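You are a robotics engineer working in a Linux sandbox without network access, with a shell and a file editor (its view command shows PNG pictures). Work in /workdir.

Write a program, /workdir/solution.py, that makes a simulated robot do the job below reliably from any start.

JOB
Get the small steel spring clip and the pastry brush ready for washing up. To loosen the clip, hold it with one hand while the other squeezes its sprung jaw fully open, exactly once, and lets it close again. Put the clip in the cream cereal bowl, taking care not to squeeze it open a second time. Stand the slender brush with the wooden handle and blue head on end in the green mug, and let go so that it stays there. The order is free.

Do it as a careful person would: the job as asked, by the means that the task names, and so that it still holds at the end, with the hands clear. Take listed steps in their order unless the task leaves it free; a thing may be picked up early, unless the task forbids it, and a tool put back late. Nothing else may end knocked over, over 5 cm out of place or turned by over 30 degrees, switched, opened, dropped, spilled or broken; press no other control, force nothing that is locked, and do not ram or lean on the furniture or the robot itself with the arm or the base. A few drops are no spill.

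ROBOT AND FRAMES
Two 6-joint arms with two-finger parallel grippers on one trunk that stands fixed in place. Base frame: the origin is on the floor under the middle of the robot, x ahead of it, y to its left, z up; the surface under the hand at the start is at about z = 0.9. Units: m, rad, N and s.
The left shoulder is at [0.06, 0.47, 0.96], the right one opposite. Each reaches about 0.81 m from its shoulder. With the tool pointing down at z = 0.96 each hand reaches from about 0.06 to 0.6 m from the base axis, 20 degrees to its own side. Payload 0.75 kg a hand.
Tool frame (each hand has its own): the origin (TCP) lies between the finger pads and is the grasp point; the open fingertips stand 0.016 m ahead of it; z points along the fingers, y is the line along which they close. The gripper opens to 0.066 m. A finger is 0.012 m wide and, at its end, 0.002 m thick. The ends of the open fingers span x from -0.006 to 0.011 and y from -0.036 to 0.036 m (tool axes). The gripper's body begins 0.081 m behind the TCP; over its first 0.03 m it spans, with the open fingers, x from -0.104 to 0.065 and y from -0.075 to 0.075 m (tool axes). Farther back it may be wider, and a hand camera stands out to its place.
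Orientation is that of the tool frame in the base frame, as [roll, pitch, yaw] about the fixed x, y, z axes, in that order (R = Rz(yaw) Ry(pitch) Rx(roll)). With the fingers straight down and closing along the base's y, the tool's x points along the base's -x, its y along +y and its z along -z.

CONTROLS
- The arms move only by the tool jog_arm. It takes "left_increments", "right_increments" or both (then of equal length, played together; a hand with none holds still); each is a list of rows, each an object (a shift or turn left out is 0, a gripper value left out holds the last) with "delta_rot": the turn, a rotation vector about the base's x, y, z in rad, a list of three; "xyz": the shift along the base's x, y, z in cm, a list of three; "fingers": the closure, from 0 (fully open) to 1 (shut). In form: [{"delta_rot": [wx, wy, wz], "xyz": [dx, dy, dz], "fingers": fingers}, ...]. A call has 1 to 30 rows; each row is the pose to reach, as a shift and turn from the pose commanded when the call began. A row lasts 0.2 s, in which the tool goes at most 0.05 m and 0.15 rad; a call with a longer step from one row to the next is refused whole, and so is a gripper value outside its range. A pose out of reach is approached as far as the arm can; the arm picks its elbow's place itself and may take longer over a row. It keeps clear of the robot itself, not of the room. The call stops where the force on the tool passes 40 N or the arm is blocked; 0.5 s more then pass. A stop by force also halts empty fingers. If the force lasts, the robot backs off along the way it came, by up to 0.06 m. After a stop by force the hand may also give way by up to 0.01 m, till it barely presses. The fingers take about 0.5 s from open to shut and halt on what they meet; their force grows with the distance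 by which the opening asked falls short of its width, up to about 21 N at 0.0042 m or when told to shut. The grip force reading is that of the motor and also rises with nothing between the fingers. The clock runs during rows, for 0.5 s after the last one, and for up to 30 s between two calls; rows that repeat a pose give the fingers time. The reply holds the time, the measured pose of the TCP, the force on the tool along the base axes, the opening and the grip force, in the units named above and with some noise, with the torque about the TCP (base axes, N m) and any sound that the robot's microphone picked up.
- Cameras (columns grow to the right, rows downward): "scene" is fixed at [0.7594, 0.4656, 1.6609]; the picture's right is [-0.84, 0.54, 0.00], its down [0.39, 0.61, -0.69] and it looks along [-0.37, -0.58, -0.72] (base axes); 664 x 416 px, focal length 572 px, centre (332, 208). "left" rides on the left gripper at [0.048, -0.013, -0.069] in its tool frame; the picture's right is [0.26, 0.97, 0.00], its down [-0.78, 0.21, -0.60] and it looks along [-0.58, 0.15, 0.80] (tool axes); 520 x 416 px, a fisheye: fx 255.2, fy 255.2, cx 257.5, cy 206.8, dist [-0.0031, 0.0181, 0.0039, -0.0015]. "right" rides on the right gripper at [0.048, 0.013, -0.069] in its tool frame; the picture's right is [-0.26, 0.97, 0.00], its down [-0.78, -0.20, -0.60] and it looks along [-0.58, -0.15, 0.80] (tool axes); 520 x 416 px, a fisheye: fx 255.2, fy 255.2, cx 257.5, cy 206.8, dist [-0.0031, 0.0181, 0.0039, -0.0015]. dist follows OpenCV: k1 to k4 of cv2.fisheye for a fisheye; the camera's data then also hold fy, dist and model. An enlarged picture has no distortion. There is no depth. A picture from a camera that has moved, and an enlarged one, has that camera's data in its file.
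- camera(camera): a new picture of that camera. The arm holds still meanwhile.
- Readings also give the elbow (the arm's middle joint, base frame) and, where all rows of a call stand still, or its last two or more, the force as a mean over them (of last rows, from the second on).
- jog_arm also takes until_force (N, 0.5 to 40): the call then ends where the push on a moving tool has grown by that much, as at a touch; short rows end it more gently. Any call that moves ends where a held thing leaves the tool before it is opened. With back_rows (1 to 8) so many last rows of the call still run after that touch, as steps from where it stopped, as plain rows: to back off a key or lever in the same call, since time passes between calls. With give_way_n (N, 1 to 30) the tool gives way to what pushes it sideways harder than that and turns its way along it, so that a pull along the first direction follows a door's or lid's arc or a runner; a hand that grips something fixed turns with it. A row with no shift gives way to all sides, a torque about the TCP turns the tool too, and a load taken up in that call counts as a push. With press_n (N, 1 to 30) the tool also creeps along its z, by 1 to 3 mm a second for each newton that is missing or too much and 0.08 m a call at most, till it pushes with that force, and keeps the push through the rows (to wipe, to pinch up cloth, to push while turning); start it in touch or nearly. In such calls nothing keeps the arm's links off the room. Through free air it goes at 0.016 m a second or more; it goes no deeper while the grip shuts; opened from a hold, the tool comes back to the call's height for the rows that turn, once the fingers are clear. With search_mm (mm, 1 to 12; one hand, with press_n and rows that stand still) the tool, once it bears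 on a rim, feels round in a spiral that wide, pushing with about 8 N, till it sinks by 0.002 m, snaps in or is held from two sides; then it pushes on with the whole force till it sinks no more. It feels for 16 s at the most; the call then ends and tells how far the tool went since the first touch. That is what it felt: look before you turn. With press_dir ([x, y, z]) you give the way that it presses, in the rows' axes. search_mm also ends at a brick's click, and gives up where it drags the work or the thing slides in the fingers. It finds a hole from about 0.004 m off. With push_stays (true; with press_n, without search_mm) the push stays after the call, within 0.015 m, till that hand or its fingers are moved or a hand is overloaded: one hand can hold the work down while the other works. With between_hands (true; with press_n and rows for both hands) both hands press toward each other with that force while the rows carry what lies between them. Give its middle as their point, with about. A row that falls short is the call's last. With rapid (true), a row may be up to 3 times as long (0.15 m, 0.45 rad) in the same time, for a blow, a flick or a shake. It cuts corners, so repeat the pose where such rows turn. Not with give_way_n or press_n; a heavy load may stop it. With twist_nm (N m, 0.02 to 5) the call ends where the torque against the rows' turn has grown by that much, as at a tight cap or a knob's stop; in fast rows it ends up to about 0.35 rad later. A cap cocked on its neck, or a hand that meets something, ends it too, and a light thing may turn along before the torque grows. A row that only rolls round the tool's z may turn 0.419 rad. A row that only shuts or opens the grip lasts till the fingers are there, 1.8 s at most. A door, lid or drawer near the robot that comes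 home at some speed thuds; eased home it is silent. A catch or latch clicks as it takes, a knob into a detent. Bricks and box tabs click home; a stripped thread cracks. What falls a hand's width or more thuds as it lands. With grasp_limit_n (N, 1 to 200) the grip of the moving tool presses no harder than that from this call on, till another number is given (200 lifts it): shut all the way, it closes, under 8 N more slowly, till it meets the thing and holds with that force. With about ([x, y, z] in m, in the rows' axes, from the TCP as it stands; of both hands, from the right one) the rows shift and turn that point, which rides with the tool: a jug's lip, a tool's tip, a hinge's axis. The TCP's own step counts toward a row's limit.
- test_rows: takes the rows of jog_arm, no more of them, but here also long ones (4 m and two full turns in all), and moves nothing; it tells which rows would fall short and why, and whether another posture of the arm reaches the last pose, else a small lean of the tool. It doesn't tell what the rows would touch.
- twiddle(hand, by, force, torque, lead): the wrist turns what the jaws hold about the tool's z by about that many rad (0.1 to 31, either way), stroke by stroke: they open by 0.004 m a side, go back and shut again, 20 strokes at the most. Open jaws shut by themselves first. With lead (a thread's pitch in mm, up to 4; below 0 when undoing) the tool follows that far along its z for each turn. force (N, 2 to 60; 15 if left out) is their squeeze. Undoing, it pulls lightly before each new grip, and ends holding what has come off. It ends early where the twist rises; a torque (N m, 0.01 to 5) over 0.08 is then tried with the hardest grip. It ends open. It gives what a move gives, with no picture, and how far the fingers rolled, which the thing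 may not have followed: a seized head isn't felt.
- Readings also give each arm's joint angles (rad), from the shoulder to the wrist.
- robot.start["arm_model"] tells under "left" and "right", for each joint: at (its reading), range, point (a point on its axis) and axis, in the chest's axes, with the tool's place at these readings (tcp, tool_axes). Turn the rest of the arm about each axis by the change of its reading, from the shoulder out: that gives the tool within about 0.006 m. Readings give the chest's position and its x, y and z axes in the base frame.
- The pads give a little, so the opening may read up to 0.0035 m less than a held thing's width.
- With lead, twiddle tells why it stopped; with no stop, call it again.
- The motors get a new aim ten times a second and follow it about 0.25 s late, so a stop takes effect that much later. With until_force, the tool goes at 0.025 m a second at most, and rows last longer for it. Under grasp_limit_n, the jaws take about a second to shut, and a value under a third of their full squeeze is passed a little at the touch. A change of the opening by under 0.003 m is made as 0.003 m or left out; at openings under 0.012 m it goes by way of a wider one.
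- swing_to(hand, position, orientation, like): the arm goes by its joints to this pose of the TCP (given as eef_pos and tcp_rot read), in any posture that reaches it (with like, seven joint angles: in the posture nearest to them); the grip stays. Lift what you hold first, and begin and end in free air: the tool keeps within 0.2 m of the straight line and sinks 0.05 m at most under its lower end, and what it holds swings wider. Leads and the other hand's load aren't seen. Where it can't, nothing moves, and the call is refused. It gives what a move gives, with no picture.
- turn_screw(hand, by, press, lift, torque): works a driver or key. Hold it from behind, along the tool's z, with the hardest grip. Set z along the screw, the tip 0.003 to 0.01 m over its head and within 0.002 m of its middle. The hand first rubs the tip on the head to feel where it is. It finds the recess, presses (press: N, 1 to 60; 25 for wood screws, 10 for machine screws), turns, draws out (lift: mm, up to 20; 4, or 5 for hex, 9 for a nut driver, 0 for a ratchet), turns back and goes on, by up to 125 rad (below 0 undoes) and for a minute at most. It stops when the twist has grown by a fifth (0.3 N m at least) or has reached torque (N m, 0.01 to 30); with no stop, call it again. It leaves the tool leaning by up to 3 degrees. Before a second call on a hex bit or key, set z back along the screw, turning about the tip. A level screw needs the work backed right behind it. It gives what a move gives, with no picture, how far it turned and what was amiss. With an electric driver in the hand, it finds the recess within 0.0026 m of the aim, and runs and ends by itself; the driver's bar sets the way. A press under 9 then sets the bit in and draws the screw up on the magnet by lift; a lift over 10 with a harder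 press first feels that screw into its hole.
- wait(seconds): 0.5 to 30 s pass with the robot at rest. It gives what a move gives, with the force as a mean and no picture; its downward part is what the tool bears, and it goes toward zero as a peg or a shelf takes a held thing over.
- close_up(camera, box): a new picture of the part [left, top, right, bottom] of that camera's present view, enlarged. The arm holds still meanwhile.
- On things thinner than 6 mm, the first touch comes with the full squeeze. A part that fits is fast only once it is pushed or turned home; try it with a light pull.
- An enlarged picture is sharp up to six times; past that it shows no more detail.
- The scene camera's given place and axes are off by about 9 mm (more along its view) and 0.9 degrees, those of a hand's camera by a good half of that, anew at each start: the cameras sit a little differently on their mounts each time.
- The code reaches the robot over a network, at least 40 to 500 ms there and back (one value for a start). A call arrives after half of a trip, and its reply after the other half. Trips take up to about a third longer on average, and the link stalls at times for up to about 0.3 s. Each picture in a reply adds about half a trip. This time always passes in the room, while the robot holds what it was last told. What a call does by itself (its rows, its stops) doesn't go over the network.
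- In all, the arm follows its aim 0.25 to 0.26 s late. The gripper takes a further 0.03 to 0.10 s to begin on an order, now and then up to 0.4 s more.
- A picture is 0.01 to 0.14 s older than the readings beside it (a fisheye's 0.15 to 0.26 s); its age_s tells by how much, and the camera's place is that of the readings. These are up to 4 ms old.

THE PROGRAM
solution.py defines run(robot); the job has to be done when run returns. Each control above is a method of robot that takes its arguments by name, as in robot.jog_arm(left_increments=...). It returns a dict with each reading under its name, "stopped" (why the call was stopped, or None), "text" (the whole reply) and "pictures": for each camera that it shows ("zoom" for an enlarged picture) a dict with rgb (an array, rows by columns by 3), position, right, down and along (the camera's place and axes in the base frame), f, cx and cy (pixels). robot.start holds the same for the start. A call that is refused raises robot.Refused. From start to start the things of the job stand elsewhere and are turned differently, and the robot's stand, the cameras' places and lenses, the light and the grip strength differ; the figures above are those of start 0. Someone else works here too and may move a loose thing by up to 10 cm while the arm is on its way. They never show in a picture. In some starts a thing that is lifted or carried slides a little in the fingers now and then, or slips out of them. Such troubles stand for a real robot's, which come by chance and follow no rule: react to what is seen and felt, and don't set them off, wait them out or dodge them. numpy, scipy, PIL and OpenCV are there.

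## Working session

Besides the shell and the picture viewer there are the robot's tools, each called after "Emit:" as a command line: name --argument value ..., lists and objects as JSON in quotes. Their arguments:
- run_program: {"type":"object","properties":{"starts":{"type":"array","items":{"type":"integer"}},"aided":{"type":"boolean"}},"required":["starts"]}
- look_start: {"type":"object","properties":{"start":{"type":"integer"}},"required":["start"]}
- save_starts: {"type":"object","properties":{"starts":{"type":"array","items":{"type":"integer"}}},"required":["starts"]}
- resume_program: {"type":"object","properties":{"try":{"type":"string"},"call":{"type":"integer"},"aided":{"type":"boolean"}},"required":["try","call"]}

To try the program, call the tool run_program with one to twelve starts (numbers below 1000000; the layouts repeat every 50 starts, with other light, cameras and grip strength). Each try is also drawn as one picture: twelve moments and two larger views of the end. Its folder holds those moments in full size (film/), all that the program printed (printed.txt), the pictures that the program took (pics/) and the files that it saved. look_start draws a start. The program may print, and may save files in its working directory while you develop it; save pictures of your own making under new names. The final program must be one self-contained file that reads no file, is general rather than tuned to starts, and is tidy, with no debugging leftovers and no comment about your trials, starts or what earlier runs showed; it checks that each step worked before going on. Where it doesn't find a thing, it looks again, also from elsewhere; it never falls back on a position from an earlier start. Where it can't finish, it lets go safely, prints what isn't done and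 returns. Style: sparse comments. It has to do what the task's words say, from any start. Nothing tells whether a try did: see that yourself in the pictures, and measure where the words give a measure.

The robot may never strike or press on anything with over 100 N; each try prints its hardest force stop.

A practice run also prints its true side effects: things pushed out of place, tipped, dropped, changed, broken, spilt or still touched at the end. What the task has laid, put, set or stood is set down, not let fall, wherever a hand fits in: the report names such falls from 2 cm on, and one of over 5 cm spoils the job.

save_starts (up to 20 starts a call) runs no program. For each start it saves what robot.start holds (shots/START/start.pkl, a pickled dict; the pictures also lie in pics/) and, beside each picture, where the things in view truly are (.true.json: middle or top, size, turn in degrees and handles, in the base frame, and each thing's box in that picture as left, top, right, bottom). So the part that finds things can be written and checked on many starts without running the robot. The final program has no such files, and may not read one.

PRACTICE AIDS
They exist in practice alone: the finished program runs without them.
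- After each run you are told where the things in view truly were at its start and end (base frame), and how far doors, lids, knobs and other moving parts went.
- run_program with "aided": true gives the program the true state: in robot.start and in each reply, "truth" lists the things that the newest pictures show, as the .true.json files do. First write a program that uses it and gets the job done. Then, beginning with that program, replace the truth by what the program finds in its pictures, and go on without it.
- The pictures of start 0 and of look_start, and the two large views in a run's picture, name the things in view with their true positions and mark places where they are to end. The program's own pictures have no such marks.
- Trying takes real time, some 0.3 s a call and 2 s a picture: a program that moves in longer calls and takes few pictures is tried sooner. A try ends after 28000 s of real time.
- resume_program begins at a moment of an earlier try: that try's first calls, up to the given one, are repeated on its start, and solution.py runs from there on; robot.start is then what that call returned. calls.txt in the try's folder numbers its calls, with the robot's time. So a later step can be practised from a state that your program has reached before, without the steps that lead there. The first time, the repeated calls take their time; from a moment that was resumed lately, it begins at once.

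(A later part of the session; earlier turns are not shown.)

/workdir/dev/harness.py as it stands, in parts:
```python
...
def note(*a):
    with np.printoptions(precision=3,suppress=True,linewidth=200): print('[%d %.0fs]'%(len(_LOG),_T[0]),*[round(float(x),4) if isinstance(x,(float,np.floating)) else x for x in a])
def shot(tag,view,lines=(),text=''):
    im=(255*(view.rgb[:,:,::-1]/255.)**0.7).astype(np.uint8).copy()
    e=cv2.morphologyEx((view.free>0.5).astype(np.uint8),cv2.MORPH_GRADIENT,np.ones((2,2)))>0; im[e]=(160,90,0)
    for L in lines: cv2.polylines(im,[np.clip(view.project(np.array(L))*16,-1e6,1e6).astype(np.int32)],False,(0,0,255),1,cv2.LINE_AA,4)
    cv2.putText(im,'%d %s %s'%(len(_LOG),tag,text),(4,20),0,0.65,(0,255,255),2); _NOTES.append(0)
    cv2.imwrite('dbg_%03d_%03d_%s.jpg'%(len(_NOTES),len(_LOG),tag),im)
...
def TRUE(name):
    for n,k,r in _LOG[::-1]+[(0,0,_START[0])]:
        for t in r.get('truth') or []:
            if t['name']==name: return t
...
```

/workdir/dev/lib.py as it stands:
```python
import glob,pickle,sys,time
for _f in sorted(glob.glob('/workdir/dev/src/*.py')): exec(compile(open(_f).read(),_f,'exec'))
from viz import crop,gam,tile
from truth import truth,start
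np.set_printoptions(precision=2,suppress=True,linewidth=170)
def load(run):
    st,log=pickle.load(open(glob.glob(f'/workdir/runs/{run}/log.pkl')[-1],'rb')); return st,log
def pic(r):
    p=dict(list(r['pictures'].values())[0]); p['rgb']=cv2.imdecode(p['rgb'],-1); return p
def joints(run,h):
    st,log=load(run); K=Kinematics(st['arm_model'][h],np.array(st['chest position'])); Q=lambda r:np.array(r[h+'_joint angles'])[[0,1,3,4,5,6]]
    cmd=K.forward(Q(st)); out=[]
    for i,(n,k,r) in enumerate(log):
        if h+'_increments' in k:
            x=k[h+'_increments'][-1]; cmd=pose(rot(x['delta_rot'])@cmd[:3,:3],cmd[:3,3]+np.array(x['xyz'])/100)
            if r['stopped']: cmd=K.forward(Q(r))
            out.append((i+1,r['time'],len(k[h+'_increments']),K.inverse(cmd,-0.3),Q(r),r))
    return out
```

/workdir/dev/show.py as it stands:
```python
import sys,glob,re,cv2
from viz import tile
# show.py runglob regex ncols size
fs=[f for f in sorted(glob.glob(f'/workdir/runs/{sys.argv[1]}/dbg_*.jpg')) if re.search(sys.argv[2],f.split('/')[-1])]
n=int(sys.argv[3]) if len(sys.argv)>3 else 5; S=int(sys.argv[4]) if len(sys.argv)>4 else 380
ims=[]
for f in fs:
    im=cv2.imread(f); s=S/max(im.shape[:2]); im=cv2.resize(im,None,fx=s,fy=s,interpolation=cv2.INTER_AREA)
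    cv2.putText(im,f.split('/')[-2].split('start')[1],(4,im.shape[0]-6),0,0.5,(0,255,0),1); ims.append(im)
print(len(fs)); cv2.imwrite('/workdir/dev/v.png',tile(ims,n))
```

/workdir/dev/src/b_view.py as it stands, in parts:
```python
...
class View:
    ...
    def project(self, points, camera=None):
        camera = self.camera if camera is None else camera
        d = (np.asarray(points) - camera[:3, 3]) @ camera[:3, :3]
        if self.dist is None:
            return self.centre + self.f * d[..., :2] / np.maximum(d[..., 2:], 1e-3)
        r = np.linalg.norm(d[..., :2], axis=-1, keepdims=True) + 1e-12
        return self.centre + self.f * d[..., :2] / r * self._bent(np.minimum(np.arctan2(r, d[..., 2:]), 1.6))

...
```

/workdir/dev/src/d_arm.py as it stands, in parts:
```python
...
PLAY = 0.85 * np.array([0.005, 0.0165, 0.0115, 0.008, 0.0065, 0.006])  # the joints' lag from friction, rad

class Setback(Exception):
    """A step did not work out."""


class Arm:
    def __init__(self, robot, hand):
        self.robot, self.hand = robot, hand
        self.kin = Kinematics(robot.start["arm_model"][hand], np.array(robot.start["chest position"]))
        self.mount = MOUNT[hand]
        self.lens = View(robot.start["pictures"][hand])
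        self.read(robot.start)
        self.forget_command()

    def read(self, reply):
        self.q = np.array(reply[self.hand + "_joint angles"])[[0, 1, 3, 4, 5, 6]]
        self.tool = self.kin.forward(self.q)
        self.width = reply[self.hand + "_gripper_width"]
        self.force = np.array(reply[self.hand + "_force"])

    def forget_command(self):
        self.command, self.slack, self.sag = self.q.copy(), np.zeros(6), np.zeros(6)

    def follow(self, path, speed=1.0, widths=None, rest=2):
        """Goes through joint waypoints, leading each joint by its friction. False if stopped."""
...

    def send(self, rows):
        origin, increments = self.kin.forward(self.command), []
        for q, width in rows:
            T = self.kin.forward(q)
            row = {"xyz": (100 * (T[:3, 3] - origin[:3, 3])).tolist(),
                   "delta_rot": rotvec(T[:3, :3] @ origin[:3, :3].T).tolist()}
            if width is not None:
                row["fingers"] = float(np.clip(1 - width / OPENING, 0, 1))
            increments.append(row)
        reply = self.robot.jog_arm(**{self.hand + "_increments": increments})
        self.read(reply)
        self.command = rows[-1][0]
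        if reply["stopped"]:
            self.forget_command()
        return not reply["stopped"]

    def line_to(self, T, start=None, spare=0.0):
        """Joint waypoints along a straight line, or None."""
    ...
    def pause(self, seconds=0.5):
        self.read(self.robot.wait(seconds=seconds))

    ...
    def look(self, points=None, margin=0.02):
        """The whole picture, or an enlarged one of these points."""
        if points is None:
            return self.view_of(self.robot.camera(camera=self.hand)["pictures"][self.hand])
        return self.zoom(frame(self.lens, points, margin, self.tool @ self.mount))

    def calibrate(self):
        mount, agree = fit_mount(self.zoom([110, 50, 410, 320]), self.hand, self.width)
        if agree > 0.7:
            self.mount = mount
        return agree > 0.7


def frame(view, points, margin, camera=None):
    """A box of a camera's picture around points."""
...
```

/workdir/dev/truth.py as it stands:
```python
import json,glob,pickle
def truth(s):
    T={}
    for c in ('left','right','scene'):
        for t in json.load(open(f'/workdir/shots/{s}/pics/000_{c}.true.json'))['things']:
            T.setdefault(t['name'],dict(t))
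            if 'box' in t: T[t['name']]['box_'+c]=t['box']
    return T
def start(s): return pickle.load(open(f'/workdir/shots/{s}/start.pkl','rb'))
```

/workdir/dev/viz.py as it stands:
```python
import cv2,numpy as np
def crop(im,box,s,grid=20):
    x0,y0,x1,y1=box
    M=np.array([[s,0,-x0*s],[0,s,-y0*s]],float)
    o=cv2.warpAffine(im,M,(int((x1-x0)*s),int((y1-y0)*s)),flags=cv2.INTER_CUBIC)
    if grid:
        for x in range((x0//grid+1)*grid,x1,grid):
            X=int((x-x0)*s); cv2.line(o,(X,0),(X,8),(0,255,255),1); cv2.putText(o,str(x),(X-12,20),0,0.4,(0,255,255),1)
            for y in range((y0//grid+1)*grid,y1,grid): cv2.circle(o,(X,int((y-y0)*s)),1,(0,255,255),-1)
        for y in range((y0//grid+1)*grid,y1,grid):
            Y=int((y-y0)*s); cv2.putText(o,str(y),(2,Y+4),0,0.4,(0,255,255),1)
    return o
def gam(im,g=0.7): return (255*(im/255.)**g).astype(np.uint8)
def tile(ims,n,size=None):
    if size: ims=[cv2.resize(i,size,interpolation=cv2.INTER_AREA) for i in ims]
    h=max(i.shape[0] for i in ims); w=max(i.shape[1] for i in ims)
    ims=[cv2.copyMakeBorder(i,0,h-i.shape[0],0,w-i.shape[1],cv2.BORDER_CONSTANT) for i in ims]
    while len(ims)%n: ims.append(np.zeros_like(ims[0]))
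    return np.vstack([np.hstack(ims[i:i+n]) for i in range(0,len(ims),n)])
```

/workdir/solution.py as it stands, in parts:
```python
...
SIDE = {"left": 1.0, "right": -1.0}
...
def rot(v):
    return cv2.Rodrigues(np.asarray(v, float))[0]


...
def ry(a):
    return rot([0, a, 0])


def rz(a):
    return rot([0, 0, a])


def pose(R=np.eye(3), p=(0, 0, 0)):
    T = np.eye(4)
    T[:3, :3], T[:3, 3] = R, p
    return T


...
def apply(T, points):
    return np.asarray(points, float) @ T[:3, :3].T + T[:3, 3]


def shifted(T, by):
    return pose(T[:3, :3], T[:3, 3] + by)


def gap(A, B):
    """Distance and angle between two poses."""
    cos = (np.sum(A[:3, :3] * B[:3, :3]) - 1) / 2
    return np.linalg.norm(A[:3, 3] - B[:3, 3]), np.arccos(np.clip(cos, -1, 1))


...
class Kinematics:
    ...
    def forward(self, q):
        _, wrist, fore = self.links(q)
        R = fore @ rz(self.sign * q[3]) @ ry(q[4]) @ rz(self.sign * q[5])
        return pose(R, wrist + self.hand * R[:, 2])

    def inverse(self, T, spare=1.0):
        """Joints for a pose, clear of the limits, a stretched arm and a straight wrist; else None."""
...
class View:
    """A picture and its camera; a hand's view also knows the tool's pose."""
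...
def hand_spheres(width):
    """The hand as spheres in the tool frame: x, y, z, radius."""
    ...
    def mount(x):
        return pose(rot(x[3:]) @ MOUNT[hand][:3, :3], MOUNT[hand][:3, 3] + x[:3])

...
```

View /workdir/dev/v.png

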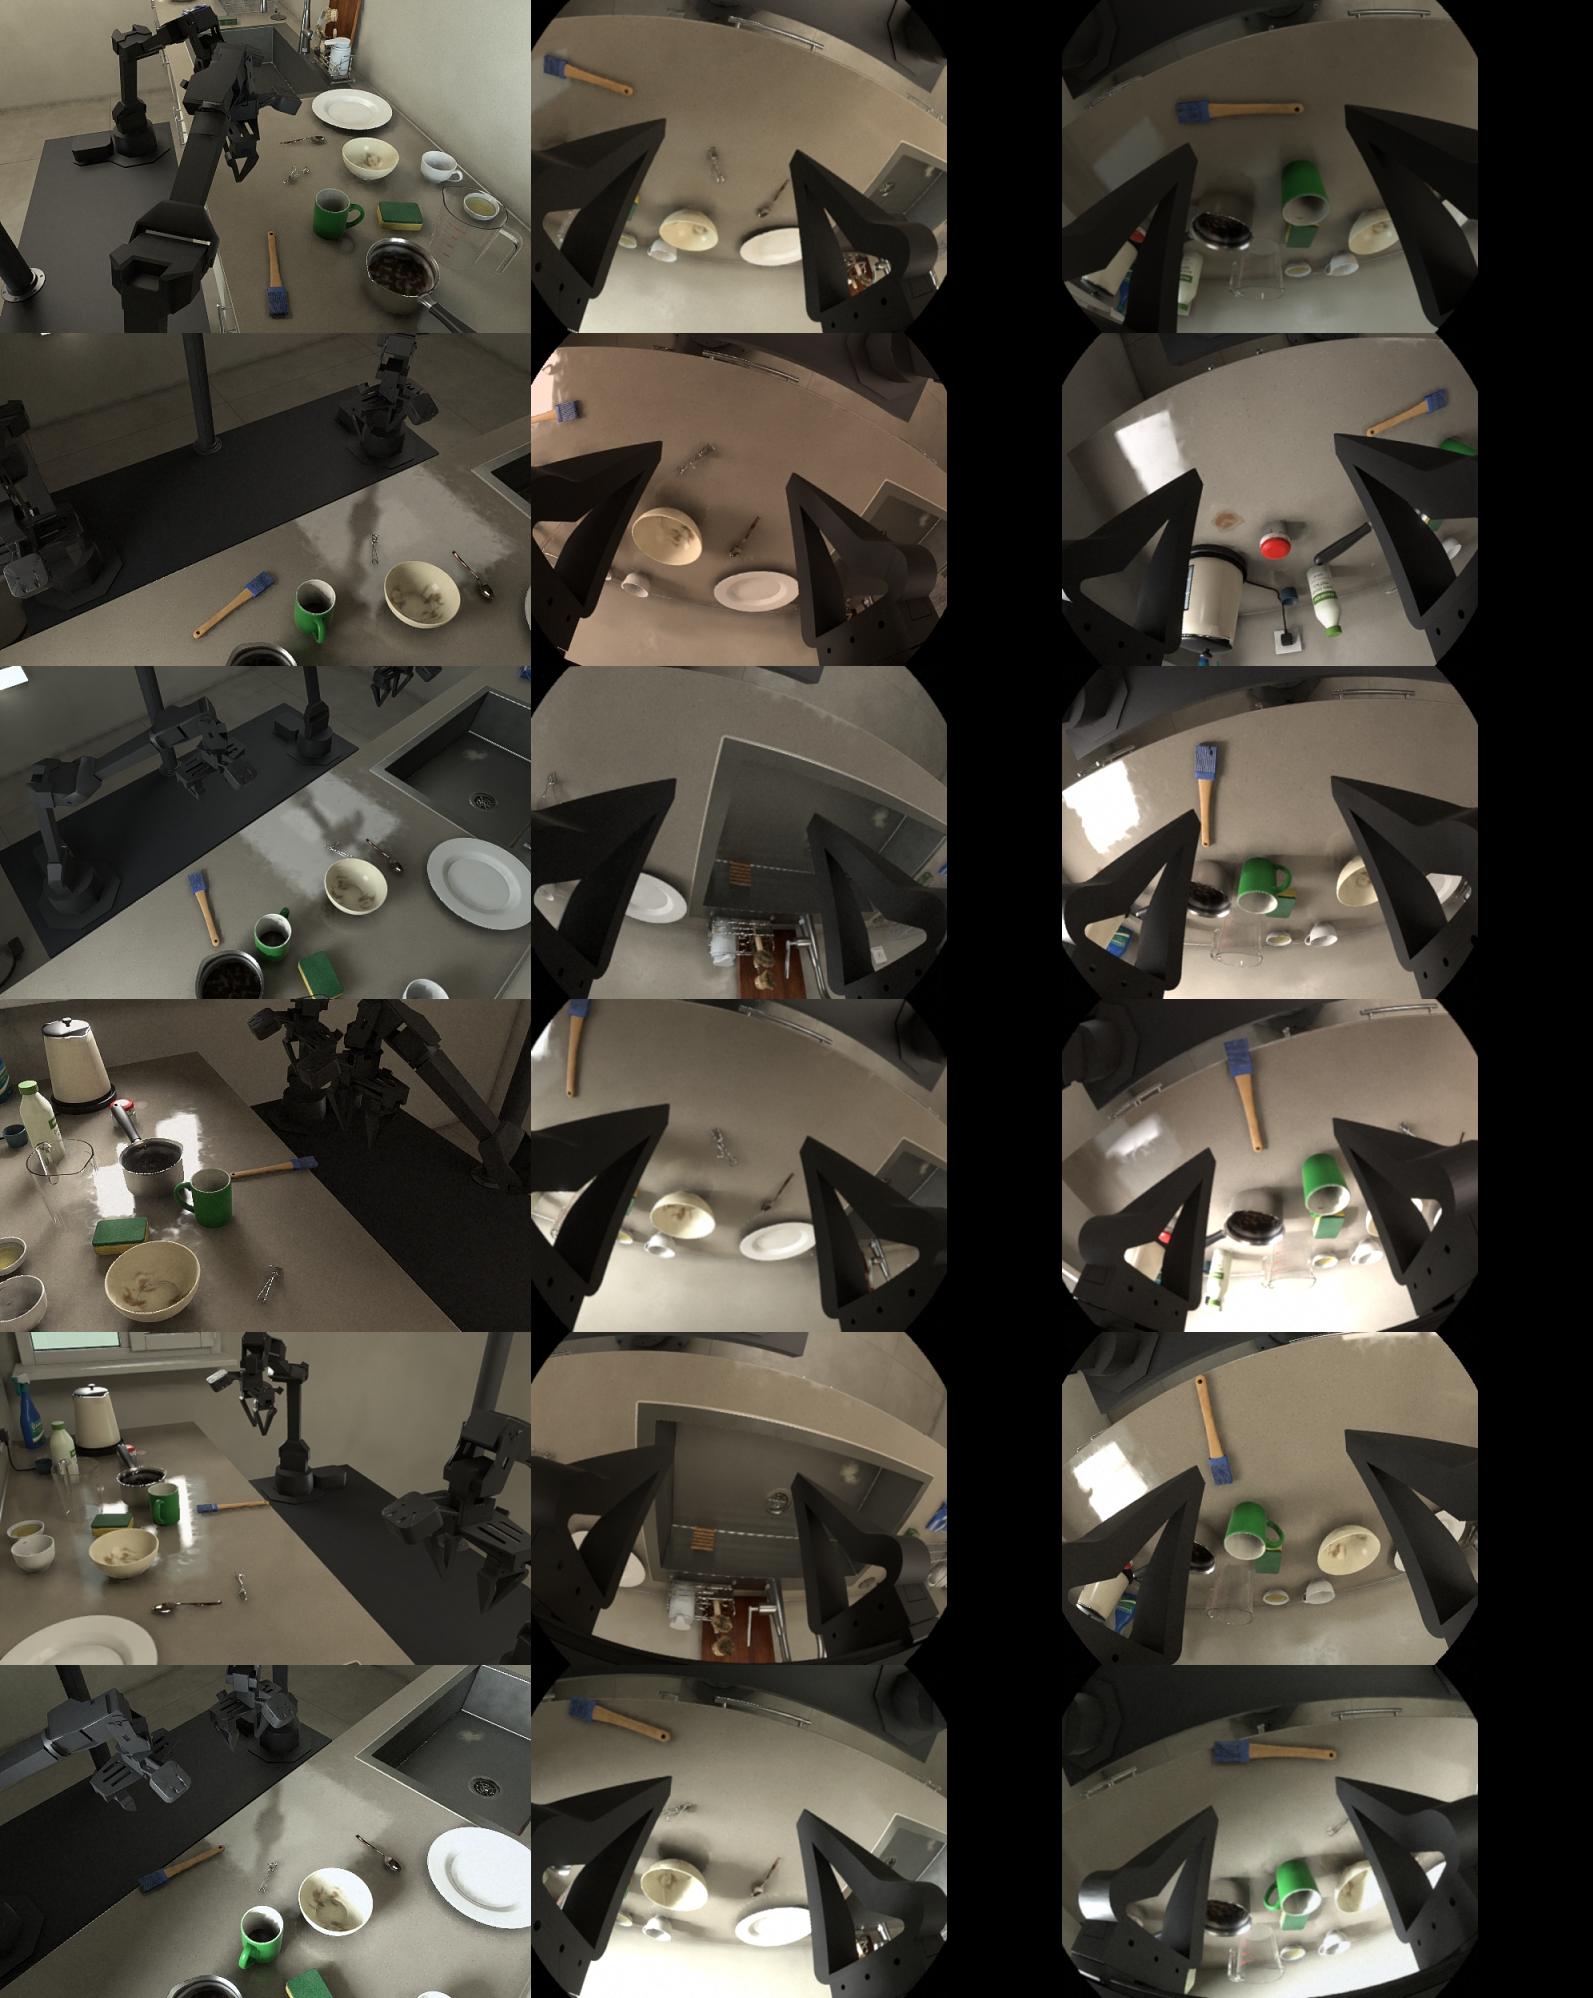

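```bash
cd /workdir/dev; python - <<'E'
import re
s=open('src/d_arm.py').read()
a=s.index('PLAY ='); b=s.index('class Setback')
s=s[:a]+'''PLAY = np.array([0.004, 0.024, 0.010, 0.005, 0.005, 0.004])  # the command that friction swallows at a reversal, rad


'''+s[b:]
s=s.replace('''        self.read(robot.start)
        self.forget_command()
''','''        self.read(robot.start)
        self.command, self.play, self.lag, self.way = self.q.copy(), PLAY.copy(), np.zeros(6), np.zeros(6)
''')
a=s.index('    def forget_command'); b=s.index('    def send')
s=s[:a]+'''    def follow(self, path, speed=1.0, widths=None, rest=3):
        """Goes through joint waypoints, leading each joint by its friction. False if stopped."""
        rows, start, last, aim = [], self.q, self.q, self.command
        middle, lead = self.lag - self.way * self.play / 2, self.command - self.q
        for k, q in enumerate(path):
            lead = np.clip(lead + 12 * (q - last), np.minimum(lead, middle - self.play / 2),
                           np.maximum(lead, middle + self.play / 2))
            fine = [self.kin.forward(aim + s * (q + lead - aim)) for s in np.linspace(0, 1, 7)]
            steps = np.array([gap(a, b) for a, b in zip(fine, fine[1:])]) / [0.04, 0.135]
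            shares = np.linspace(0, 1, int(6 * steps.max() / speed) + 2)
            if k == len(path) - 1:
                shares = np.r_[shares[:-1], 1 - shares[1] * np.array([0.45, 0.15, 0.0])]
            rows += [(aim + s * (q + lead - aim), widths and widths[k]) for s in shares[1:]]
            last, aim = q, q + lead
        rows += [rows[-1]] * rest
        arrived = all(self.send(rows[k:k + 30]) for k in range(0, len(rows), 30))
        self.learn_friction(self.q - start)
        return arrived

    def learn_friction(self, moved):
        lag, way = self.command - self.q, np.sign(moved) * (np.abs(moved) > 0.0025)
        swallowed = (self.lag - lag) * self.way
        if np.abs(moved).max() < 0.12:
            self.play = np.where(way * self.way < 0, 0.6 * self.play + 0.35 * swallowed, self.play)
            self.play = np.where((way == 0) & (swallowed > self.play), 1.1 * swallowed, self.play)
            self.play = np.clip(self.play, 0.3 * PLAY, PLAY * [4, 2.5, 3, 1.5, 1.5, 1.5])
        self.lag = np.where((way != 0) | (swallowed < 0), lag, self.lag)
        self.way = np.where(way != 0, way, self.way)

'''+s[b:]
s=s.replace('''            self.forget_command()
''','''            self.command, self.lag = self.q.copy(), np.zeros(6)
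''')
open('src/d_arm.py','w').write(s)
E
cat > exp4.py <<'E'

def run(robot):
    A={h:Arm(robot,h) for h in SIDE}; L,R=A['left'],A['right']
    D=ry(np.pi); rg=np.random.default_rng(0)
    for h,a in A.items(): a.follow([a.kin.inverse(pose(D,[0.36,0.25*SIDE[h],1.17]),0)]); note(a.calibrate()); a.look()
    views=[]
    def vp(a,target,dist,az,el,roll=None):
        sight=a.mount[:3,:3]@[0,-0.375,0.927]; best=None
        want=np.array([np.cos(el)*np.cos(az),np.cos(el)*np.sin(az),-np.sin(el)])
        for Rw in Rotation.random(6000,random_state=1).as_matrix():
            d=Rw@sight
            if d@want<0.7: continue
            T=pose(Rw,target-dist*d-Rw@a.mount[:3,3]); q=a.kin.inverse(T,1)
            if q is None or np.min(apply(T,hand_spheres(0.066)[:,:3])[:,2])<1.03: continue
            c=4*np.arccos(min(1,d@want))+0.2*np.abs(q-a.q).max()+0.2*abs(q[3])+(0 if roll is None else 2*abs((Rw@a.mount[:3,1])@roll))
            if best is None or c<best[0]: best=(c,q)
        if best is None: return False
        a.follow([best[1]]); return True
    def keep(tag,v): views.append((tag,v.__dict__.copy())); shot(tag,v)
    br=TRUE('oil brush'); c=np.array(br['centre']); u=rz(np.radians(br['yaw']))[:,0]
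    mug=TRUE('used mug'); m=np.array(mug['centre'])-0.019*rz(np.radians(mug['yaw']))[:,0]; bowl=np.array(TRUE('used cereal bowl')['centre'])
    L.follow([L.kin.inverse(pose(D,[0.3,0.47,1.17]),0)])
    for dist,az,el in ((0.33,0.5,1.5),(0.23,0.5,1.5),(0.3,0.8,0.9)):
        if vp(R,c,dist,az,el,u): keep('brush',R.look([c-0.103*u,c+0.103*u],0.03))
    keep('wide',R.look())
    for dist,az,el in ((0.3,0.6,1.1),(0.24,0.6,1.3)):
        if vp(R,m,dist,az,el): keep('mug',R.look(m,0.085))
    if vp(R,bowl,0.35,0.8,0.7): keep('bowl',R.look(bowl,0.11))
    R.follow([R.kin.inverse(pose(D,[0.3,-0.47,1.17]),0)])
    sv=View(robot.start['pictures']['scene'])
    for tag,p,mg in (('sbrush',[c-0.103*u,c+0.103*u],0.03),('smug',m,0.08),('sbowl',bowl,0.1)): keep(tag,View(robot.close_up(camera='scene',box=frame(sv,p,mg))['pictures']['zoom']))
    if vp(L,bowl,0.3,-0.6,1.1): keep('bowl',L.look(bowl,0.11)); keep('wide',L.look())
    if vp(L,m,0.33,-1.0,0.6): keep('mug',L.look(m,0.085))
    _pk.dump((views,{n:TRUE(n) for n in ('oil brush','used mug','used cereal bowl')}),open('views.pkl','wb'))
    for trial in range(8):
        a=L
        while True:
            T=pose(rot(rg.normal(0,0.25,3))@rz(rg.uniform(-3,3))@D,[rg.uniform(0.3,0.45),rg.uniform(0.05,0.35),1.06])
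            if a.kin.inverse(T,2) is not None and a.kin.inverse(T@pose(p=[0,0,-0.08]),2) is not None and a.line_to(T,a.kin.inverse(T@pose(p=[0,0,-0.08]),2),1): break
        a.follow([a.kin.inverse(T@pose(p=[0,0,-0.08]))])
        for back in (0.03,0.01,0.0):
            G=shifted(T@pose(p=[0,0,-back]),rg.normal(0,0.003,3)); errs=[]
            for k in range(5):
                if k==0 or trial%2: a.follow(a.line_to(G),0.4)
                else:
                    J=np.array([(a.kin.forward(a.q+1e-4*e)-a.tool)[:3,3]/1e-4 for e in np.eye(6)[:3]]).T
                    a.follow([a.q+np.r_[np.linalg.solve(J.T@J+0.001*np.eye(3),J.T@(G-a.tool)[:3,3]),0,0,0]],0.4)
                errs.append(1e3*gap(a.tool,G)[0])
                if errs[-1]<1.0: break
            t0=a.tool; a.pause(1.0)
            note('trim',trial%2,np.round(errs,1),'ang',np.degrees(gap(a.tool,G)[1]),'creep',1e3*gap(t0,a.tool)[0],np.round(1e3*a.play))
E
cat src/*.py exp4.py harness.py > ../solution.py
```

```text
(no output)
```

Emit:
run_program --starts '[1,3,10,14,21]' --aided true

```text
start 1: the program ran to its end; ended at 349 s after 159 calls; force stops 0; side effects: none; picture: runs/008_start1/film.png
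truly, at the start (base frame, m): wire hanging clip middle [0.484, 0.108, 0.906], turned -67.0 degrees; clip jaw middle [0.462, 0.098, 0.925], turned to -20.0 degrees (shut -20.0, open 24.0); used cereal bowl middle [0.679, 0.071, 0.934], turned 89.0 degrees; oil brush middle [0.331, -0.169, 0.906], turned -103.0 degrees; used mug middle [0.506, -0.099, 0.947], turned -23.0 degrees; burnt milk pan middle [0.565, -0.35, 0.949], turned -82.0 degrees; used teaspoon middle [0.56, 0.26, 0.907], turned -10.0 degrees; cutlery unit drawer middle [0.498, 0.17, 0.777], slid to 0.0 (shut 0.0, open 0.565)
truly, at the end (base frame, m): wire hanging clip middle [0.484, 0.108, 0.906], turned -67.0 degrees; clip jaw middle [0.462, 0.098, 0.925], turned to -20.0 degrees (shut -20.0, open 24.0); used cereal bowl middle [0.679, 0.071, 0.934], turned 89.0 degrees; oil brush middle [0.331, -0.169, 0.906], turned -103.0 degrees; mug top [0.49, -0.092, 0.907], turned -23.0 degrees; used teaspoon middle [0.56, 0.26, 0.907], turned -10.0 degrees; cutlery unit drawer middle [0.498, 0.17, 0.777], slid to 0.0 (shut 0.0, open 0.565); dial middle [0.565, -0.56, 0.948], turned to 0.0 degrees (shut 0.0, open 355.0); used mug middle [0.506, -0.099, 0.947], turned -23.0 degrees; kitchen timer middle [0.565, -0.56, 0.917], turned -90.0 degrees; burnt milk pan middle [0.565, -0.35, 0.949], turned -82.0 degrees; greasy dinner plate middle [0.78, 0.37, 0.912], turned -90.0 degrees; kettle lid middle [0.644, -0.747, 1.115], turned to -0.0 degrees (shut 0.0, open 82.0)
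truly, parts that move: clip jaw turns from -20 (shut) to 24 (open) degrees: -20 at the start, -20 to -20 on the way, -20 at the end; cutlery unit drawer slides from 0 (shut) to 565 (open) mm: 0 at the start, 0 to 0 on the way, 0 at the end; dial turns from 0 (shut) to 355 (open) degrees: 0 at the start, 0 to 0 on the way, 0 at the end; kettle lid turns from 0 (shut) to 82 (open) degrees: -0 at the start, -0 to -0 on the way, -0 at the end

start 3: the program ran to its end; ended at 306 s after 148 calls; force stops 0; side effects: none; picture: runs/008_start3/film.png
truly, at the start (base frame, m): wire hanging clip middle [0.4, 0.164, 0.906], turned -127.0 degrees; clip jaw middle [0.381, 0.178, 0.925], turned to -20.0 degrees (shut -20.0, open 24.0); used cereal bowl middle [0.561, 0.144, 0.934], turned -94.0 degrees; oil brush middle [0.369, -0.189, 0.906], turned 104.0 degrees; dial middle [0.565, -0.51, 0.948], turned to 0.0 degrees (shut 0.0, open 355.0); kitchen timer middle [0.565, -0.51, 0.917], turned -90.0 degrees; used mug middle [0.495, -0.067, 0.947], turned -21.0 degrees; used teaspoon middle [0.56, 0.31, 0.907], turned -10.0 degrees; burnt milk pan middle [0.565, -0.3, 0.949], turned -82.0 degrees; kettle lid middle [0.644, -0.697, 1.115], turned to -0.0 degrees (shut 0.0, open 82.0); cutlery unit drawer middle [0.498, 0.22, 0.777], slid to 0.0 (shut 0.0, open 0.565)
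truly, at the end (base frame, m): wire hanging clip middle [0.4, 0.164, 0.906], turned -127.0 degrees; clip jaw middle [0.381, 0.178, 0.925], turned to -20.0 degrees (shut -20.0, open 24.0); used cereal bowl middle [0.561, 0.144, 0.934], turned -94.0 degrees; oil brush middle [0.369, -0.189, 0.906], turned 104.0 degrees; mug top [0.478, -0.06, 0.907], turned -21.0 degrees; used teaspoon middle [0.56, 0.31, 0.907], turned -10.0 degrees; used mug middle [0.495, -0.067, 0.947], turned -21.0 degrees; dial middle [0.565, -0.51, 0.948], turned to 0.0 degrees (shut 0.0, open 355.0); kitchen timer middle [0.565, -0.51, 0.917], turned -90.0 degrees; kettle lid middle [0.644, -0.697, 1.115], turned to -0.0 degrees (shut 0.0, open 82.0); sponge middle [0.665, -0.065, 0.916]; burnt milk pan middle [0.565, -0.3, 0.949], turned -82.0 degrees; greasy dinner plate middle [0.78, 0.42, 0.912], turned -90.0 degrees
truly, parts that move: clip jaw turns from -20 (shut) to 24 (open) degrees: -20 at the start, -20 to -20 on the way, -20 at the end; dial turns from 0 (shut) to 355 (open) degrees: 0 at the start, 0 to 0 on the way, 0 at the end; kettle lid turns from 0 (shut) to 82 (open) degrees: -0 at the start, -0 to -0 on the way, -0 at the end; cutlery unit drawer slides from 0 (shut) to 565 (open) mm: 0 at the start, 0 to 0 on the way, 0 at the end

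start 10: the program ran to its end; ended at 342 s after 150 calls; force stops 0; side effects: none; picture: runs/008_start10/film.png
truly, at the start (base frame, m): wire hanging clip middle [0.459, 0.107, 0.906], turned -48.0 degrees; clip jaw middle [0.441, 0.09, 0.925], turned to -20.0 degrees (shut -20.0, open 24.0); used cereal bowl middle [0.64, 0.051, 0.934], turned 178.0 degrees; oil brush middle [0.301, -0.191, 0.906], turned 170.0 degrees; used mug middle [0.498, -0.114, 0.947], turned -29.0 degrees; burnt milk pan middle [0.565, -0.35, 0.949], turned -82.0 degrees; used teaspoon middle [0.56, 0.26, 0.907], turned -10.0 degrees; cutlery unit drawer middle [0.498, 0.17, 0.777], slid to 0.0 (shut 0.0, open 0.565)
truly, at the end (base frame, m): wire hanging clip middle [0.459, 0.107, 0.906], turned -48.0 degrees; clip jaw middle [0.441, 0.09, 0.925], turned to -20.0 degrees (shut -20.0, open 24.0); used cereal bowl middle [0.64, 0.051, 0.934], turned 178.0 degrees; oil brush middle [0.301, -0.191, 0.906], turned 170.0 degrees; mug top [0.482, -0.105, 0.907], turned -29.0 degrees; used teaspoon middle [0.56, 0.26, 0.907], turned -10.0 degrees; dial middle [0.565, -0.56, 0.948], turned to 0.0 degrees (shut 0.0, open 355.0); used mug middle [0.498, -0.114, 0.947], turned -29.0 degrees; kitchen timer middle [0.565, -0.56, 0.917], turned -90.0 degrees; burnt milk pan middle [0.565, -0.35, 0.949], turned -82.0 degrees; greasy dinner plate middle [0.78, 0.37, 0.912], turned -90.0 degrees; kettle lid middle [0.644, -0.747, 1.115], turned to -0.0 degrees (shut 0.0, open 82.0); sponge middle [0.665, -0.115, 0.916]
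truly, parts that move: clip jaw turns from -20 (shut) to 24 (open) degrees: -20 at the start, -20 to -20 on the way, -20 at the end; cutlery unit drawer slides from 0 (shut) to 565 (open) mm: 0 at the start, 0 to 0 on the way, 0 at the end; dial turns from 0 (shut) to 355 (open) degrees: 0 at the start, 0 to 0 on the way, 0 at the end; kettle lid turns from 0 (shut) to 82 (open) degrees: -0 at the start, -0 to -0 on the way, -0 at the end

start 14: the program ran to its end; ended at 287 s after 141 calls; force stops 0; side effects: none; picture: runs/008_start14/film.png
truly, at the start (base frame, m): wire hanging clip middle [0.44, 0.04, 0.906], turned 171.0 degrees; clip jaw middle [0.443, 0.064, 0.925], turned to -20.0 degrees (shut -20.0, open 24.0); used cereal bowl middle [0.656, -0.116, 0.934], turned 153.0 degrees; oil brush middle [0.332, -0.315, 0.906], turned -10.0 degrees; mug top [0.525, -0.314, 0.907], turned 62.0 degrees; used mug middle [0.533, -0.298, 0.947], turned 62.0 degrees
truly, at the end (base frame, m): wire hanging clip middle [0.44, 0.04, 0.906], turned 171.0 degrees; clip jaw middle [0.443, 0.064, 0.925], turned to -20.0 degrees (shut -20.0, open 24.0); used cereal bowl middle [0.656, -0.116, 0.934], turned 153.0 degrees; oil brush middle [0.332, -0.315, 0.906], turned -10.0 degrees; mug top [0.525, -0.314, 0.907], turned 62.0 degrees; used teaspoon middle [0.56, 0.06, 0.907], turned -10.0 degrees; burnt milk pan middle [0.565, -0.55, 0.949], turned -82.0 degrees; used mug middle [0.533, -0.298, 0.947], turned 62.0 degrees; greasy dinner plate middle [0.78, 0.17, 0.912], turned -90.0 degrees; cutlery unit drawer middle [0.498, -0.03, 0.777], slid to 0.0 (shut 0.0, open 0.565)
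truly, parts that move: clip jaw turns from -20 (shut) to 24 (open) degrees: -20 at the start, -20 to -20 on the way, -20 at the end; cutlery unit drawer slides from 0 (shut) to 565 (open) mm: 0 at the start, 0 to 0 on the way, 0 at the end; dial turns from 0 (shut) to 355 (open) degrees: 0 at the start, 0 to 0 on the way, 0 at the end

start 21: the program ran to its end; ended at 293 s after 138 calls; force stops 0; side effects: none; picture: runs/008_start21/film.png
truly, at the start (base frame, m): wire hanging clip middle [0.421, 0.028, 0.906], turned -155.0 degrees; clip jaw middle [0.41, 0.05, 0.925], turned to -20.0 degrees (shut -20.0, open 24.0); used cereal bowl middle [0.58, 0.055, 0.934], turned 4.0 degrees; oil brush middle [0.259, -0.083, 0.906], turned -104.0 degrees; used mug middle [0.525, -0.116, 0.947], turned -77.0 degrees; burnt milk pan middle [0.565, -0.35, 0.949], turned -82.0 degrees; used teaspoon middle [0.56, 0.26, 0.907], turned -10.0 degrees; cutlery unit drawer middle [0.498, 0.17, 0.777], slid to 0.0 (shut 0.0, open 0.565)
truly, at the end (base frame, m): wire hanging clip middle [0.421, 0.028, 0.906], turned -155.0 degrees; clip jaw middle [0.41, 0.05, 0.925], turned to -20.0 degrees (shut -20.0, open 24.0); used cereal bowl middle [0.58, 0.055, 0.934], turned 4.0 degrees; oil brush middle [0.259, -0.083, 0.906], turned -104.0 degrees; mug top [0.521, -0.098, 0.907], turned -77.0 degrees; used teaspoon middle [0.56, 0.26, 0.907], turned -10.0 degrees; cutlery unit drawer middle [0.498, 0.17, 0.777], slid to 0.0 (shut 0.0, open 0.565); dial middle [0.565, -0.56, 0.948], turned to 0.0 degrees (shut 0.0, open 355.0); used mug middle [0.525, -0.116, 0.947], turned -77.0 degrees; kitchen timer middle [0.565, -0.56, 0.917], turned -90.0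 degrees; burnt milk pan middle [0.565, -0.35, 0.949], turned -82.0 degrees; greasy dinner plate middle [0.78, 0.37, 0.912], turned -90.0 degrees
truly, parts that move: clip jaw turns from -20 (shut) to 24 (open) degrees: -20 at the start, -20 to -20 on the way, -20 at the end; cutlery unit drawer slides from 0 (shut) to 565 (open) mm: 0 at the start, 0 to 0 on the way, 0 at the end; dial turns from 0 (shut) to 355 (open) degrees: 0 at the start, 0 to 0 on the way, 0 at the end
```

```bash
cd /workdir/dev; for s in 1 3 10; do echo == $s; grep -v '^\[.*cpu' ../runs/008_start$s/notes.txt | cut -d']' -f2- ; done; python show.py '008_start*' 'brush|mug|bowl' 12 165
```

```text
== 1
 True
 False
 trim 0 [2.5 0.6] ang 0.3552 creep 1.0489 [ 5. 29. 11.  5.  5.  4.]
 trim 0 [1.  1.9 2.1 0.9] ang 0.3127 creep 0.0 [ 6. 33. 19.  4.  2.  1.]
 trim 0 [0.8] ang 0.4706 creep 0.6117 [ 5. 32. 19.  2.  2.  1.]
 trim 1 [4.4 3.4 3.1 0.8] ang 0.0983 creep 0.6644 [ 8. 28. 16.  2.  2.  6.]
 trim 1 [1.1 1. ] ang 0.246 creep 0.0 [ 8. 26. 16.  5.  2.  6.]
 trim 1 [1.7 2.  1.2 1.6 1.3] ang 0.5837 creep 0.7021 [ 7. 30. 17.  3.  3.  6.]
 trim 0 [2.8 1.7 1.7 2.2 3.9] ang 0.7547 creep 0.0 [ 5. 30.  8.  3.  2.  6.]
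 trim 0 [2.1 1.4 0.9] ang 0.5928 creep 0.6414 [ 4. 38.  8.  5.  2.  6.]
 trim 0 [2.9 1.5 3.3 1.8 1.9] ang 0.5457 creep 0.0 [ 4. 43.  5.  5.  2.  5.]
 trim 1 [7.7 2.7 1.4 4.6 3.7] ang 0.3772 creep 0.7722 [ 4. 34.  6.  4.  2.  5.]
 trim 1 [4.7 1.8 2.3 1.3 2.8] ang 0.4787 creep 0.5755 [ 8. 32. 14.  5.  3.  3.]
 trim 1 [1.3 2.7 1.5 2.7 2.9] ang 0.648 creep 0.6117 [ 7. 28. 15.  2.  4.  4.]
 trim 0 [1.3 1.4 1.  2.8 0.6] ang 0.5407 creep 0.7853 [ 5. 35. 16.  2.  4.  2.]
 trim 0 [1.5 2.5 1.8 1.5 1.5] ang 0.3844 creep 0.8198 [ 5. 35. 22.  2.  4.  2.]
 trim 0 [3.6 4.  0.3] ang 0.1497 creep 0.6833 [ 5. 41. 11.  2.  2.  1.]
 trim 1 [2.6 3.9 2.  0.7] ang 0.1819 creep 0.3607 [ 4. 34. 13.  2.  2.  2.]
 trim 1 [1.5 0.3] ang 0.4086 creep 0.7473 [ 5. 34. 13.  3.  3.  3.]
 trim 1 [2.2 1.1 2.2 1.8 2.7] ang 0.2824 creep 0.0 [ 4. 31. 11.  2.  7.  1.]
 trim 0 [2.3 0.9] ang 0.8284 creep 0.3238 [ 4. 30. 12.  2.  7.  1.]
 trim 0 [1.1 1.1 1.3 1. ] ang 0.2462 creep 1.0987 [ 8. 28.  9.  3.  2.  1.]
 trim 0 [1.1 2.1 2.8 0.8] ang 0.2458 creep 0.6104 [ 4. 32.  7.  4.  2.  2.]
 trim 1 [1.8 1.7 1.1 1.2 1.6] ang 0.4776 creep 0.8155 [ 5. 37.  9.  2.  3.  5.]
 trim 1 [3.7 1.6 1.7 1.  2. ] ang 0.0938 creep 0.0 [ 7. 33. 10.  6.  2.  6.]
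 trim 1 [3.2 1.4 3.6 2.1 1.4] ang 0.294 creep 1.6117 [ 5. 33.  9.  4.  3.  6.]
== 3
 True
 True
 trim 0 [1.6 1.2 2.1 3.1 3.1] ang 0.3695 creep 1.3904 [ 5. 33. 12.  5.  2.  1.]
 trim 0 [2.4 1.3 1.3 1.3 2.2] ang 0.5114 creep 0.7086 [ 5. 33. 13.  5.  3.  1.]
 trim 0 [1.1 0.3] ang 0.2079 creep 0.0 [ 4. 33. 13.  3.  3.  1.]
 trim 1 [2.1 2.8 1.4 1.7 1.2] ang 0.2061 creep 0.3363 [ 6. 30. 10.  6.  4.  6.]
 trim 1 [0.8] ang 0.4989 creep 0.6869 [ 6. 30. 10.  8.  4.  6.]
 trim 1 [0.8] ang 0.2518 creep 0.0 [ 6. 29. 10.  6.  4.  6.]
 trim 0 [2.3 0.9] ang 0.5423 creep 0.3993 [ 6. 29. 12.  6.  4.  6.]
 trim 0 [1.7 2.  1.3 1.3 2.5] ang 0.8579 creep 0.0 [ 4. 33.  9.  5.  4.  2.]
 trim 0 [2.  2.5 2.1 1.5 2.4] ang 0.4276 creep 0.9174 [ 6. 36.  7.  4.  2.  4.]
 trim 1 [4.3 3.8 2.6 1.8 2. ] ang 0.4914 creep 0.8015 [ 3. 31.  7.  7.  2.  4.]
 trim 1 [1.9 2.2 0.7] ang 0.457 creep 0.0 [ 3. 29. 10.  8.  6.  2.]
 trim 1 [1.  0.6] ang 0.2543 creep 0.0 [ 5. 29. 10.  5.  6.  2.]
 trim 0 [2.2 1.  0.7] ang 0.4191 creep 0.8518 [ 3. 29.  7.  5.  2.  2.]
 trim 0 [1.2 0.4] ang 0.235 creep 0.0 [ 3. 35. 11.  6.  2.  2.]
 trim 0 [1.4 1.8 1.  1.9 1.2] ang 0.2575 creep 1.1181 [ 3. 39. 12.  6.  2.  2.]
 trim 1 [2.2 3.  1.3 1.2 0.9] ang 0.3272 creep 0.0 [ 3. 43. 10.  8.  3.  4.]
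 trim 1 [4.2 3.4 0.6] ang 0.4981 creep 0.7472 [ 1. 41. 10.  5.  3.  2.]
 trim 1 [1. 1.] ang 0.1847 creep 0.6037 [ 2. 41. 10.  5.  4.  3.]
 trim 0 [3.  1.6 2.8 1.5 1.9] ang 0.6061 creep 0.708 [ 3. 39.  9.  5.  4.  1.]
 trim 0 [2.3 1.  1.9 1.3 1.2] ang 0.2146 creep 0.6707 [ 3. 37. 14.  5.  4.  1.]
 trim 0 [1.3 0.4] ang 0.2843 creep 0.6804 [ 3. 45. 20.  5.  4.  1.]
 trim 1 [6.9 4.2 2.2 1.8 1.9] ang 0.2783 creep 0.9834 [ 6. 38. 11.  5.  2.  4.]
 trim 1 [2.4 1.3 1.7 1.1 1.1] ang 0.3246 creep 0.8391 [ 8. 42. 16.  8.  3.  6.]
 trim 1 [0.7] ang 0.5554 creep 1.1702 [ 6. 42. 16.  6.  3.  6.]
== 10
 True
 True
 trim 0 [4.6 0.8] ang 0.276 creep 0.5163 [ 4. 30. 11.  5.  5.  1.]
 trim 0 [1.1 0.3] ang 0.1364 creep 0.0 [ 5. 34. 11.  5.  5.  3.]
 trim 0 [1.3 0.9] ang 0.3406 creep 0.3618 [ 4. 34. 11.  5.  5.  3.]
 trim 1 [2.1 2.2 3.1 2.3 1.9] ang 0.0631 creep 0.3964 [ 5. 24.  6.  4.  2.  2.]
 trim 1 [0.7] ang 0.3207 creep 0.6781 [ 5. 24.  6.  4.  3.  3.]
 trim 1 [2.  2.1 0.4] ang 0.2315 creep 0.4401 [ 6. 34.  9.  4.  3.  4.]
 trim 0 [1.9 1.5 1.9 0.8] ang 0.5636 creep 0.7522 [ 4. 41. 12.  4.  3.  4.]
 trim 0 [0.8] ang 0.4807 creep 0.7012 [ 4. 41. 11.  4.  3.  6.]
 trim 0 [2.6 1.6 4.2 2.4 3.5] ang 0.2122 creep 0.3722 [ 2. 35.  7.  3.  3.  1.]
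 trim 1 [4.4 1.7 3.8 0.6] ang 0.2522 creep 0.0 [ 2. 39.  9.  5.  4.  4.]
 trim 1 [2.4 1.7 1.4 1.2 0.7] ang 0.1112 creep 0.3914 [ 2. 33.  9.  4.  3.  6.]
 trim 1 [1.5 3.5 2.8 0.6] ang 0.1873 creep 1.4676 [ 4. 36. 14.  5.  4.  5.]
 trim 0 [4.  0.9] ang 0.56 creep 0.8936 [ 4. 35. 16.  5.  4.  5.]
 trim 0 [1.8 2.1 1.6 1.5 2.4] ang 0.5019 creep 0.0 [ 4. 35. 15.  3.  4.  5.]
 trim 0 [2.5 3.3 1.3 1.5 1.5] ang 0.121 creep 0.0 [ 5. 44. 15.  3.  4.  4.]
 trim 1 [3.3 2.1 2.6 2.3 1.7] ang 0.1784 creep 0.8747 [ 2. 37.  7.  7.  8.  4.]
 trim 1 [6.3 2.5 3.  3.1 1.9] ang 0.1398 creep 0.0 [ 5. 32.  7.  7.  7.  4.]
 trim 1 [0.7] ang 0.2234 creep 1.0448 [ 4. 32.  6.  6.  7.  3.]
 trim 0 [2.1 1.9 3.2 2.2 3.3] ang 0.229 creep 0.0 [ 4. 30.  6.  6.  7.  3.]
 trim 0 [2.5 1.7 0.4] ang 0.2925 creep 0.4201 [ 4. 39.  8.  4.  7.  4.]
 trim 0 [2.7 1.5 1.5 1.8 3.6] ang 0.519 creep 0.4154 [ 6. 39.  6.  5.  7.  1.]
 trim 1 [4.5 1.2 2.6 1.9 1.5] ang 0.3431 creep 0.5359 [ 4. 40.  7.  4.  8.  1.]
 trim 1 [4.1 5.5 1.4 3.6 2.2] ang 0.3133 creep 0.4316 [ 5. 39.  9.  3.  6.  6.]
 trim 1 [2.4 3.2 0.2] ang 0.3016 creep 0.8404 [ 5. 31.  8.  2.  8.  3.]
55
```

View /workdir/dev/v.png

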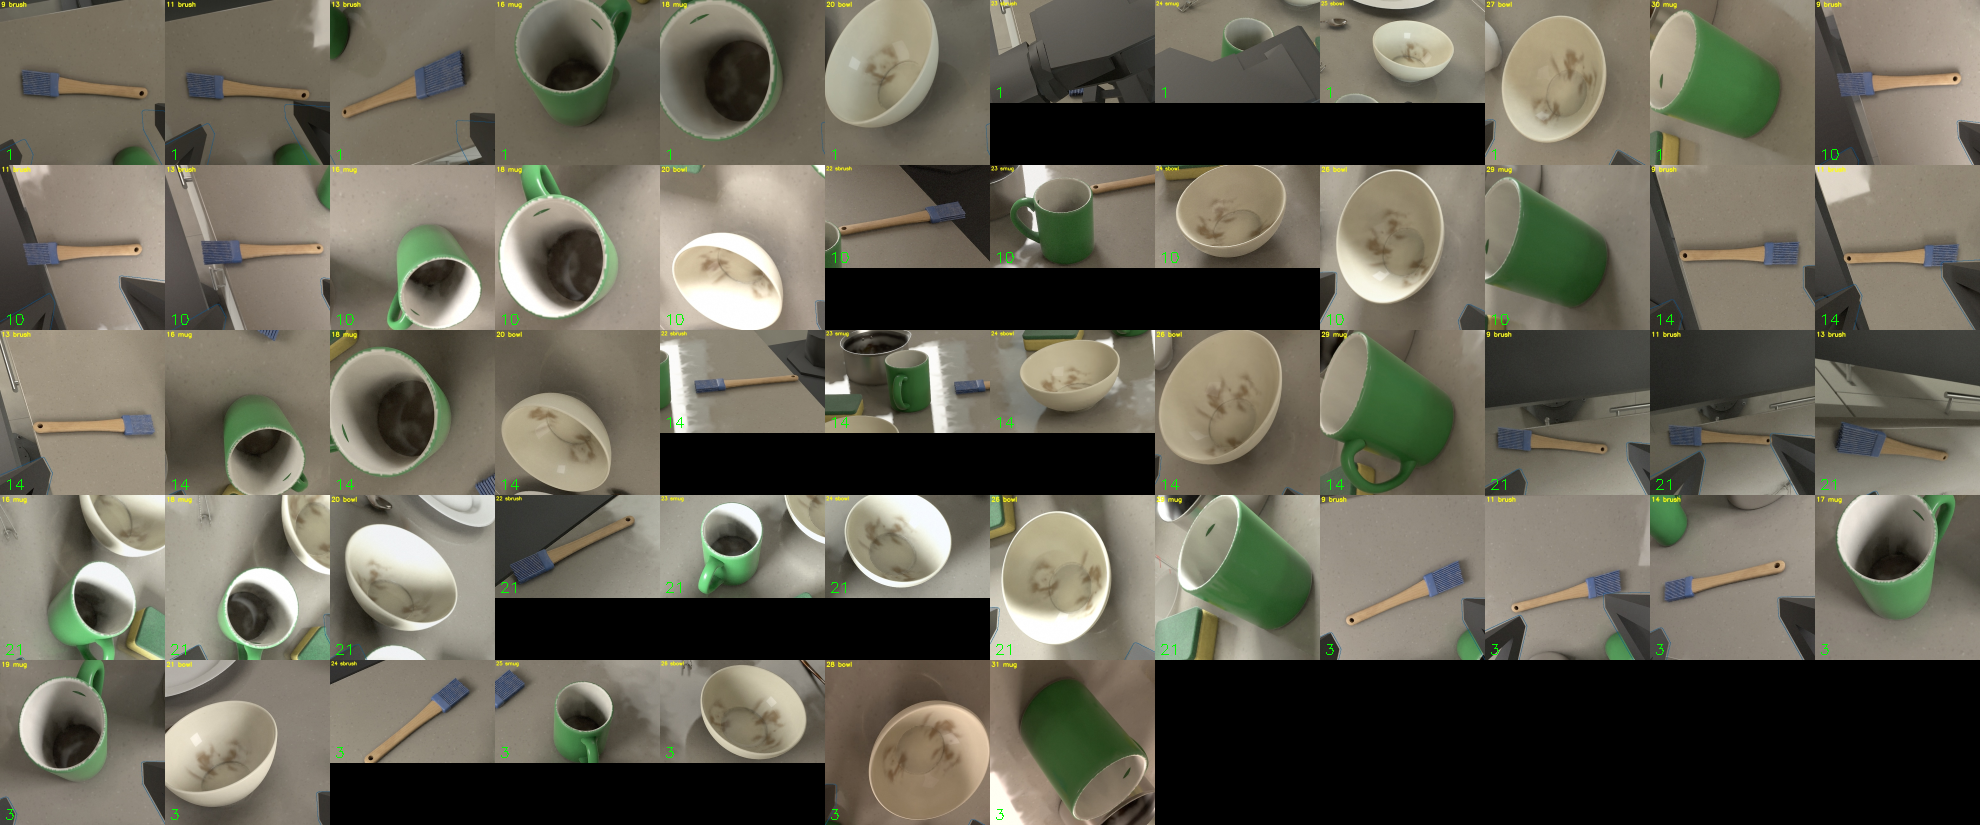

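```bash
cd /workdir/dev; cat >> lib.py <<'E'
def views(run):
    vs,tr=pickle.load(open(f'/workdir/runs/{run}/views.pkl','rb')); out=[]
    for tag,d in vs:
        v=View.__new__(View); v.__dict__.update(d); v._slopes=None; v._tints=None; out.append((tag,v))
    return out,tr
def draw(v,lines,pts=(),col=(0,0,255),im=None):
    im=gam(v.rgb[:,:,::-1]).copy() if im is None else im
    for L in lines: cv2.polylines(im,[np.clip(v.project(np.array(L))*16,-1e6,1e6).astype(np.int32)],False,col,1,cv2.LINE_AA,4)
    if len(pts):
        for p in np.clip(v.project(np.array(pts)),-1e4,1e4): cv2.circle(im,(int(p[0]*16),int(p[1]*16)),14,col,-1,cv2.LINE_AA,4)
    return im
E
cat > t.py <<'E'
from lib import *
V,tr=views('008_start1'); W,_=views('008_start14'); X,_=views('008_start10')
ims=[crop(gam(V[1][1].rgb[:,:,::-1]),(50,200,500,340),4,20)]
ims.append(tile([crop(gam(v.rgb[:,:,::-1]),(60,0,660,416),1,40) for t,v in V+W+X if t in('sbowl',)],3))
ims.append(tile([crop(gam(v.rgb[:,:,::-1]),(0,0,600,520),1,40) for v in (W[-1][1],X[8][1],V[5][1])],3))
cv2.imwrite('v.png',np.vstack(ims))
E
python t.py
```

```text
(no output)
```

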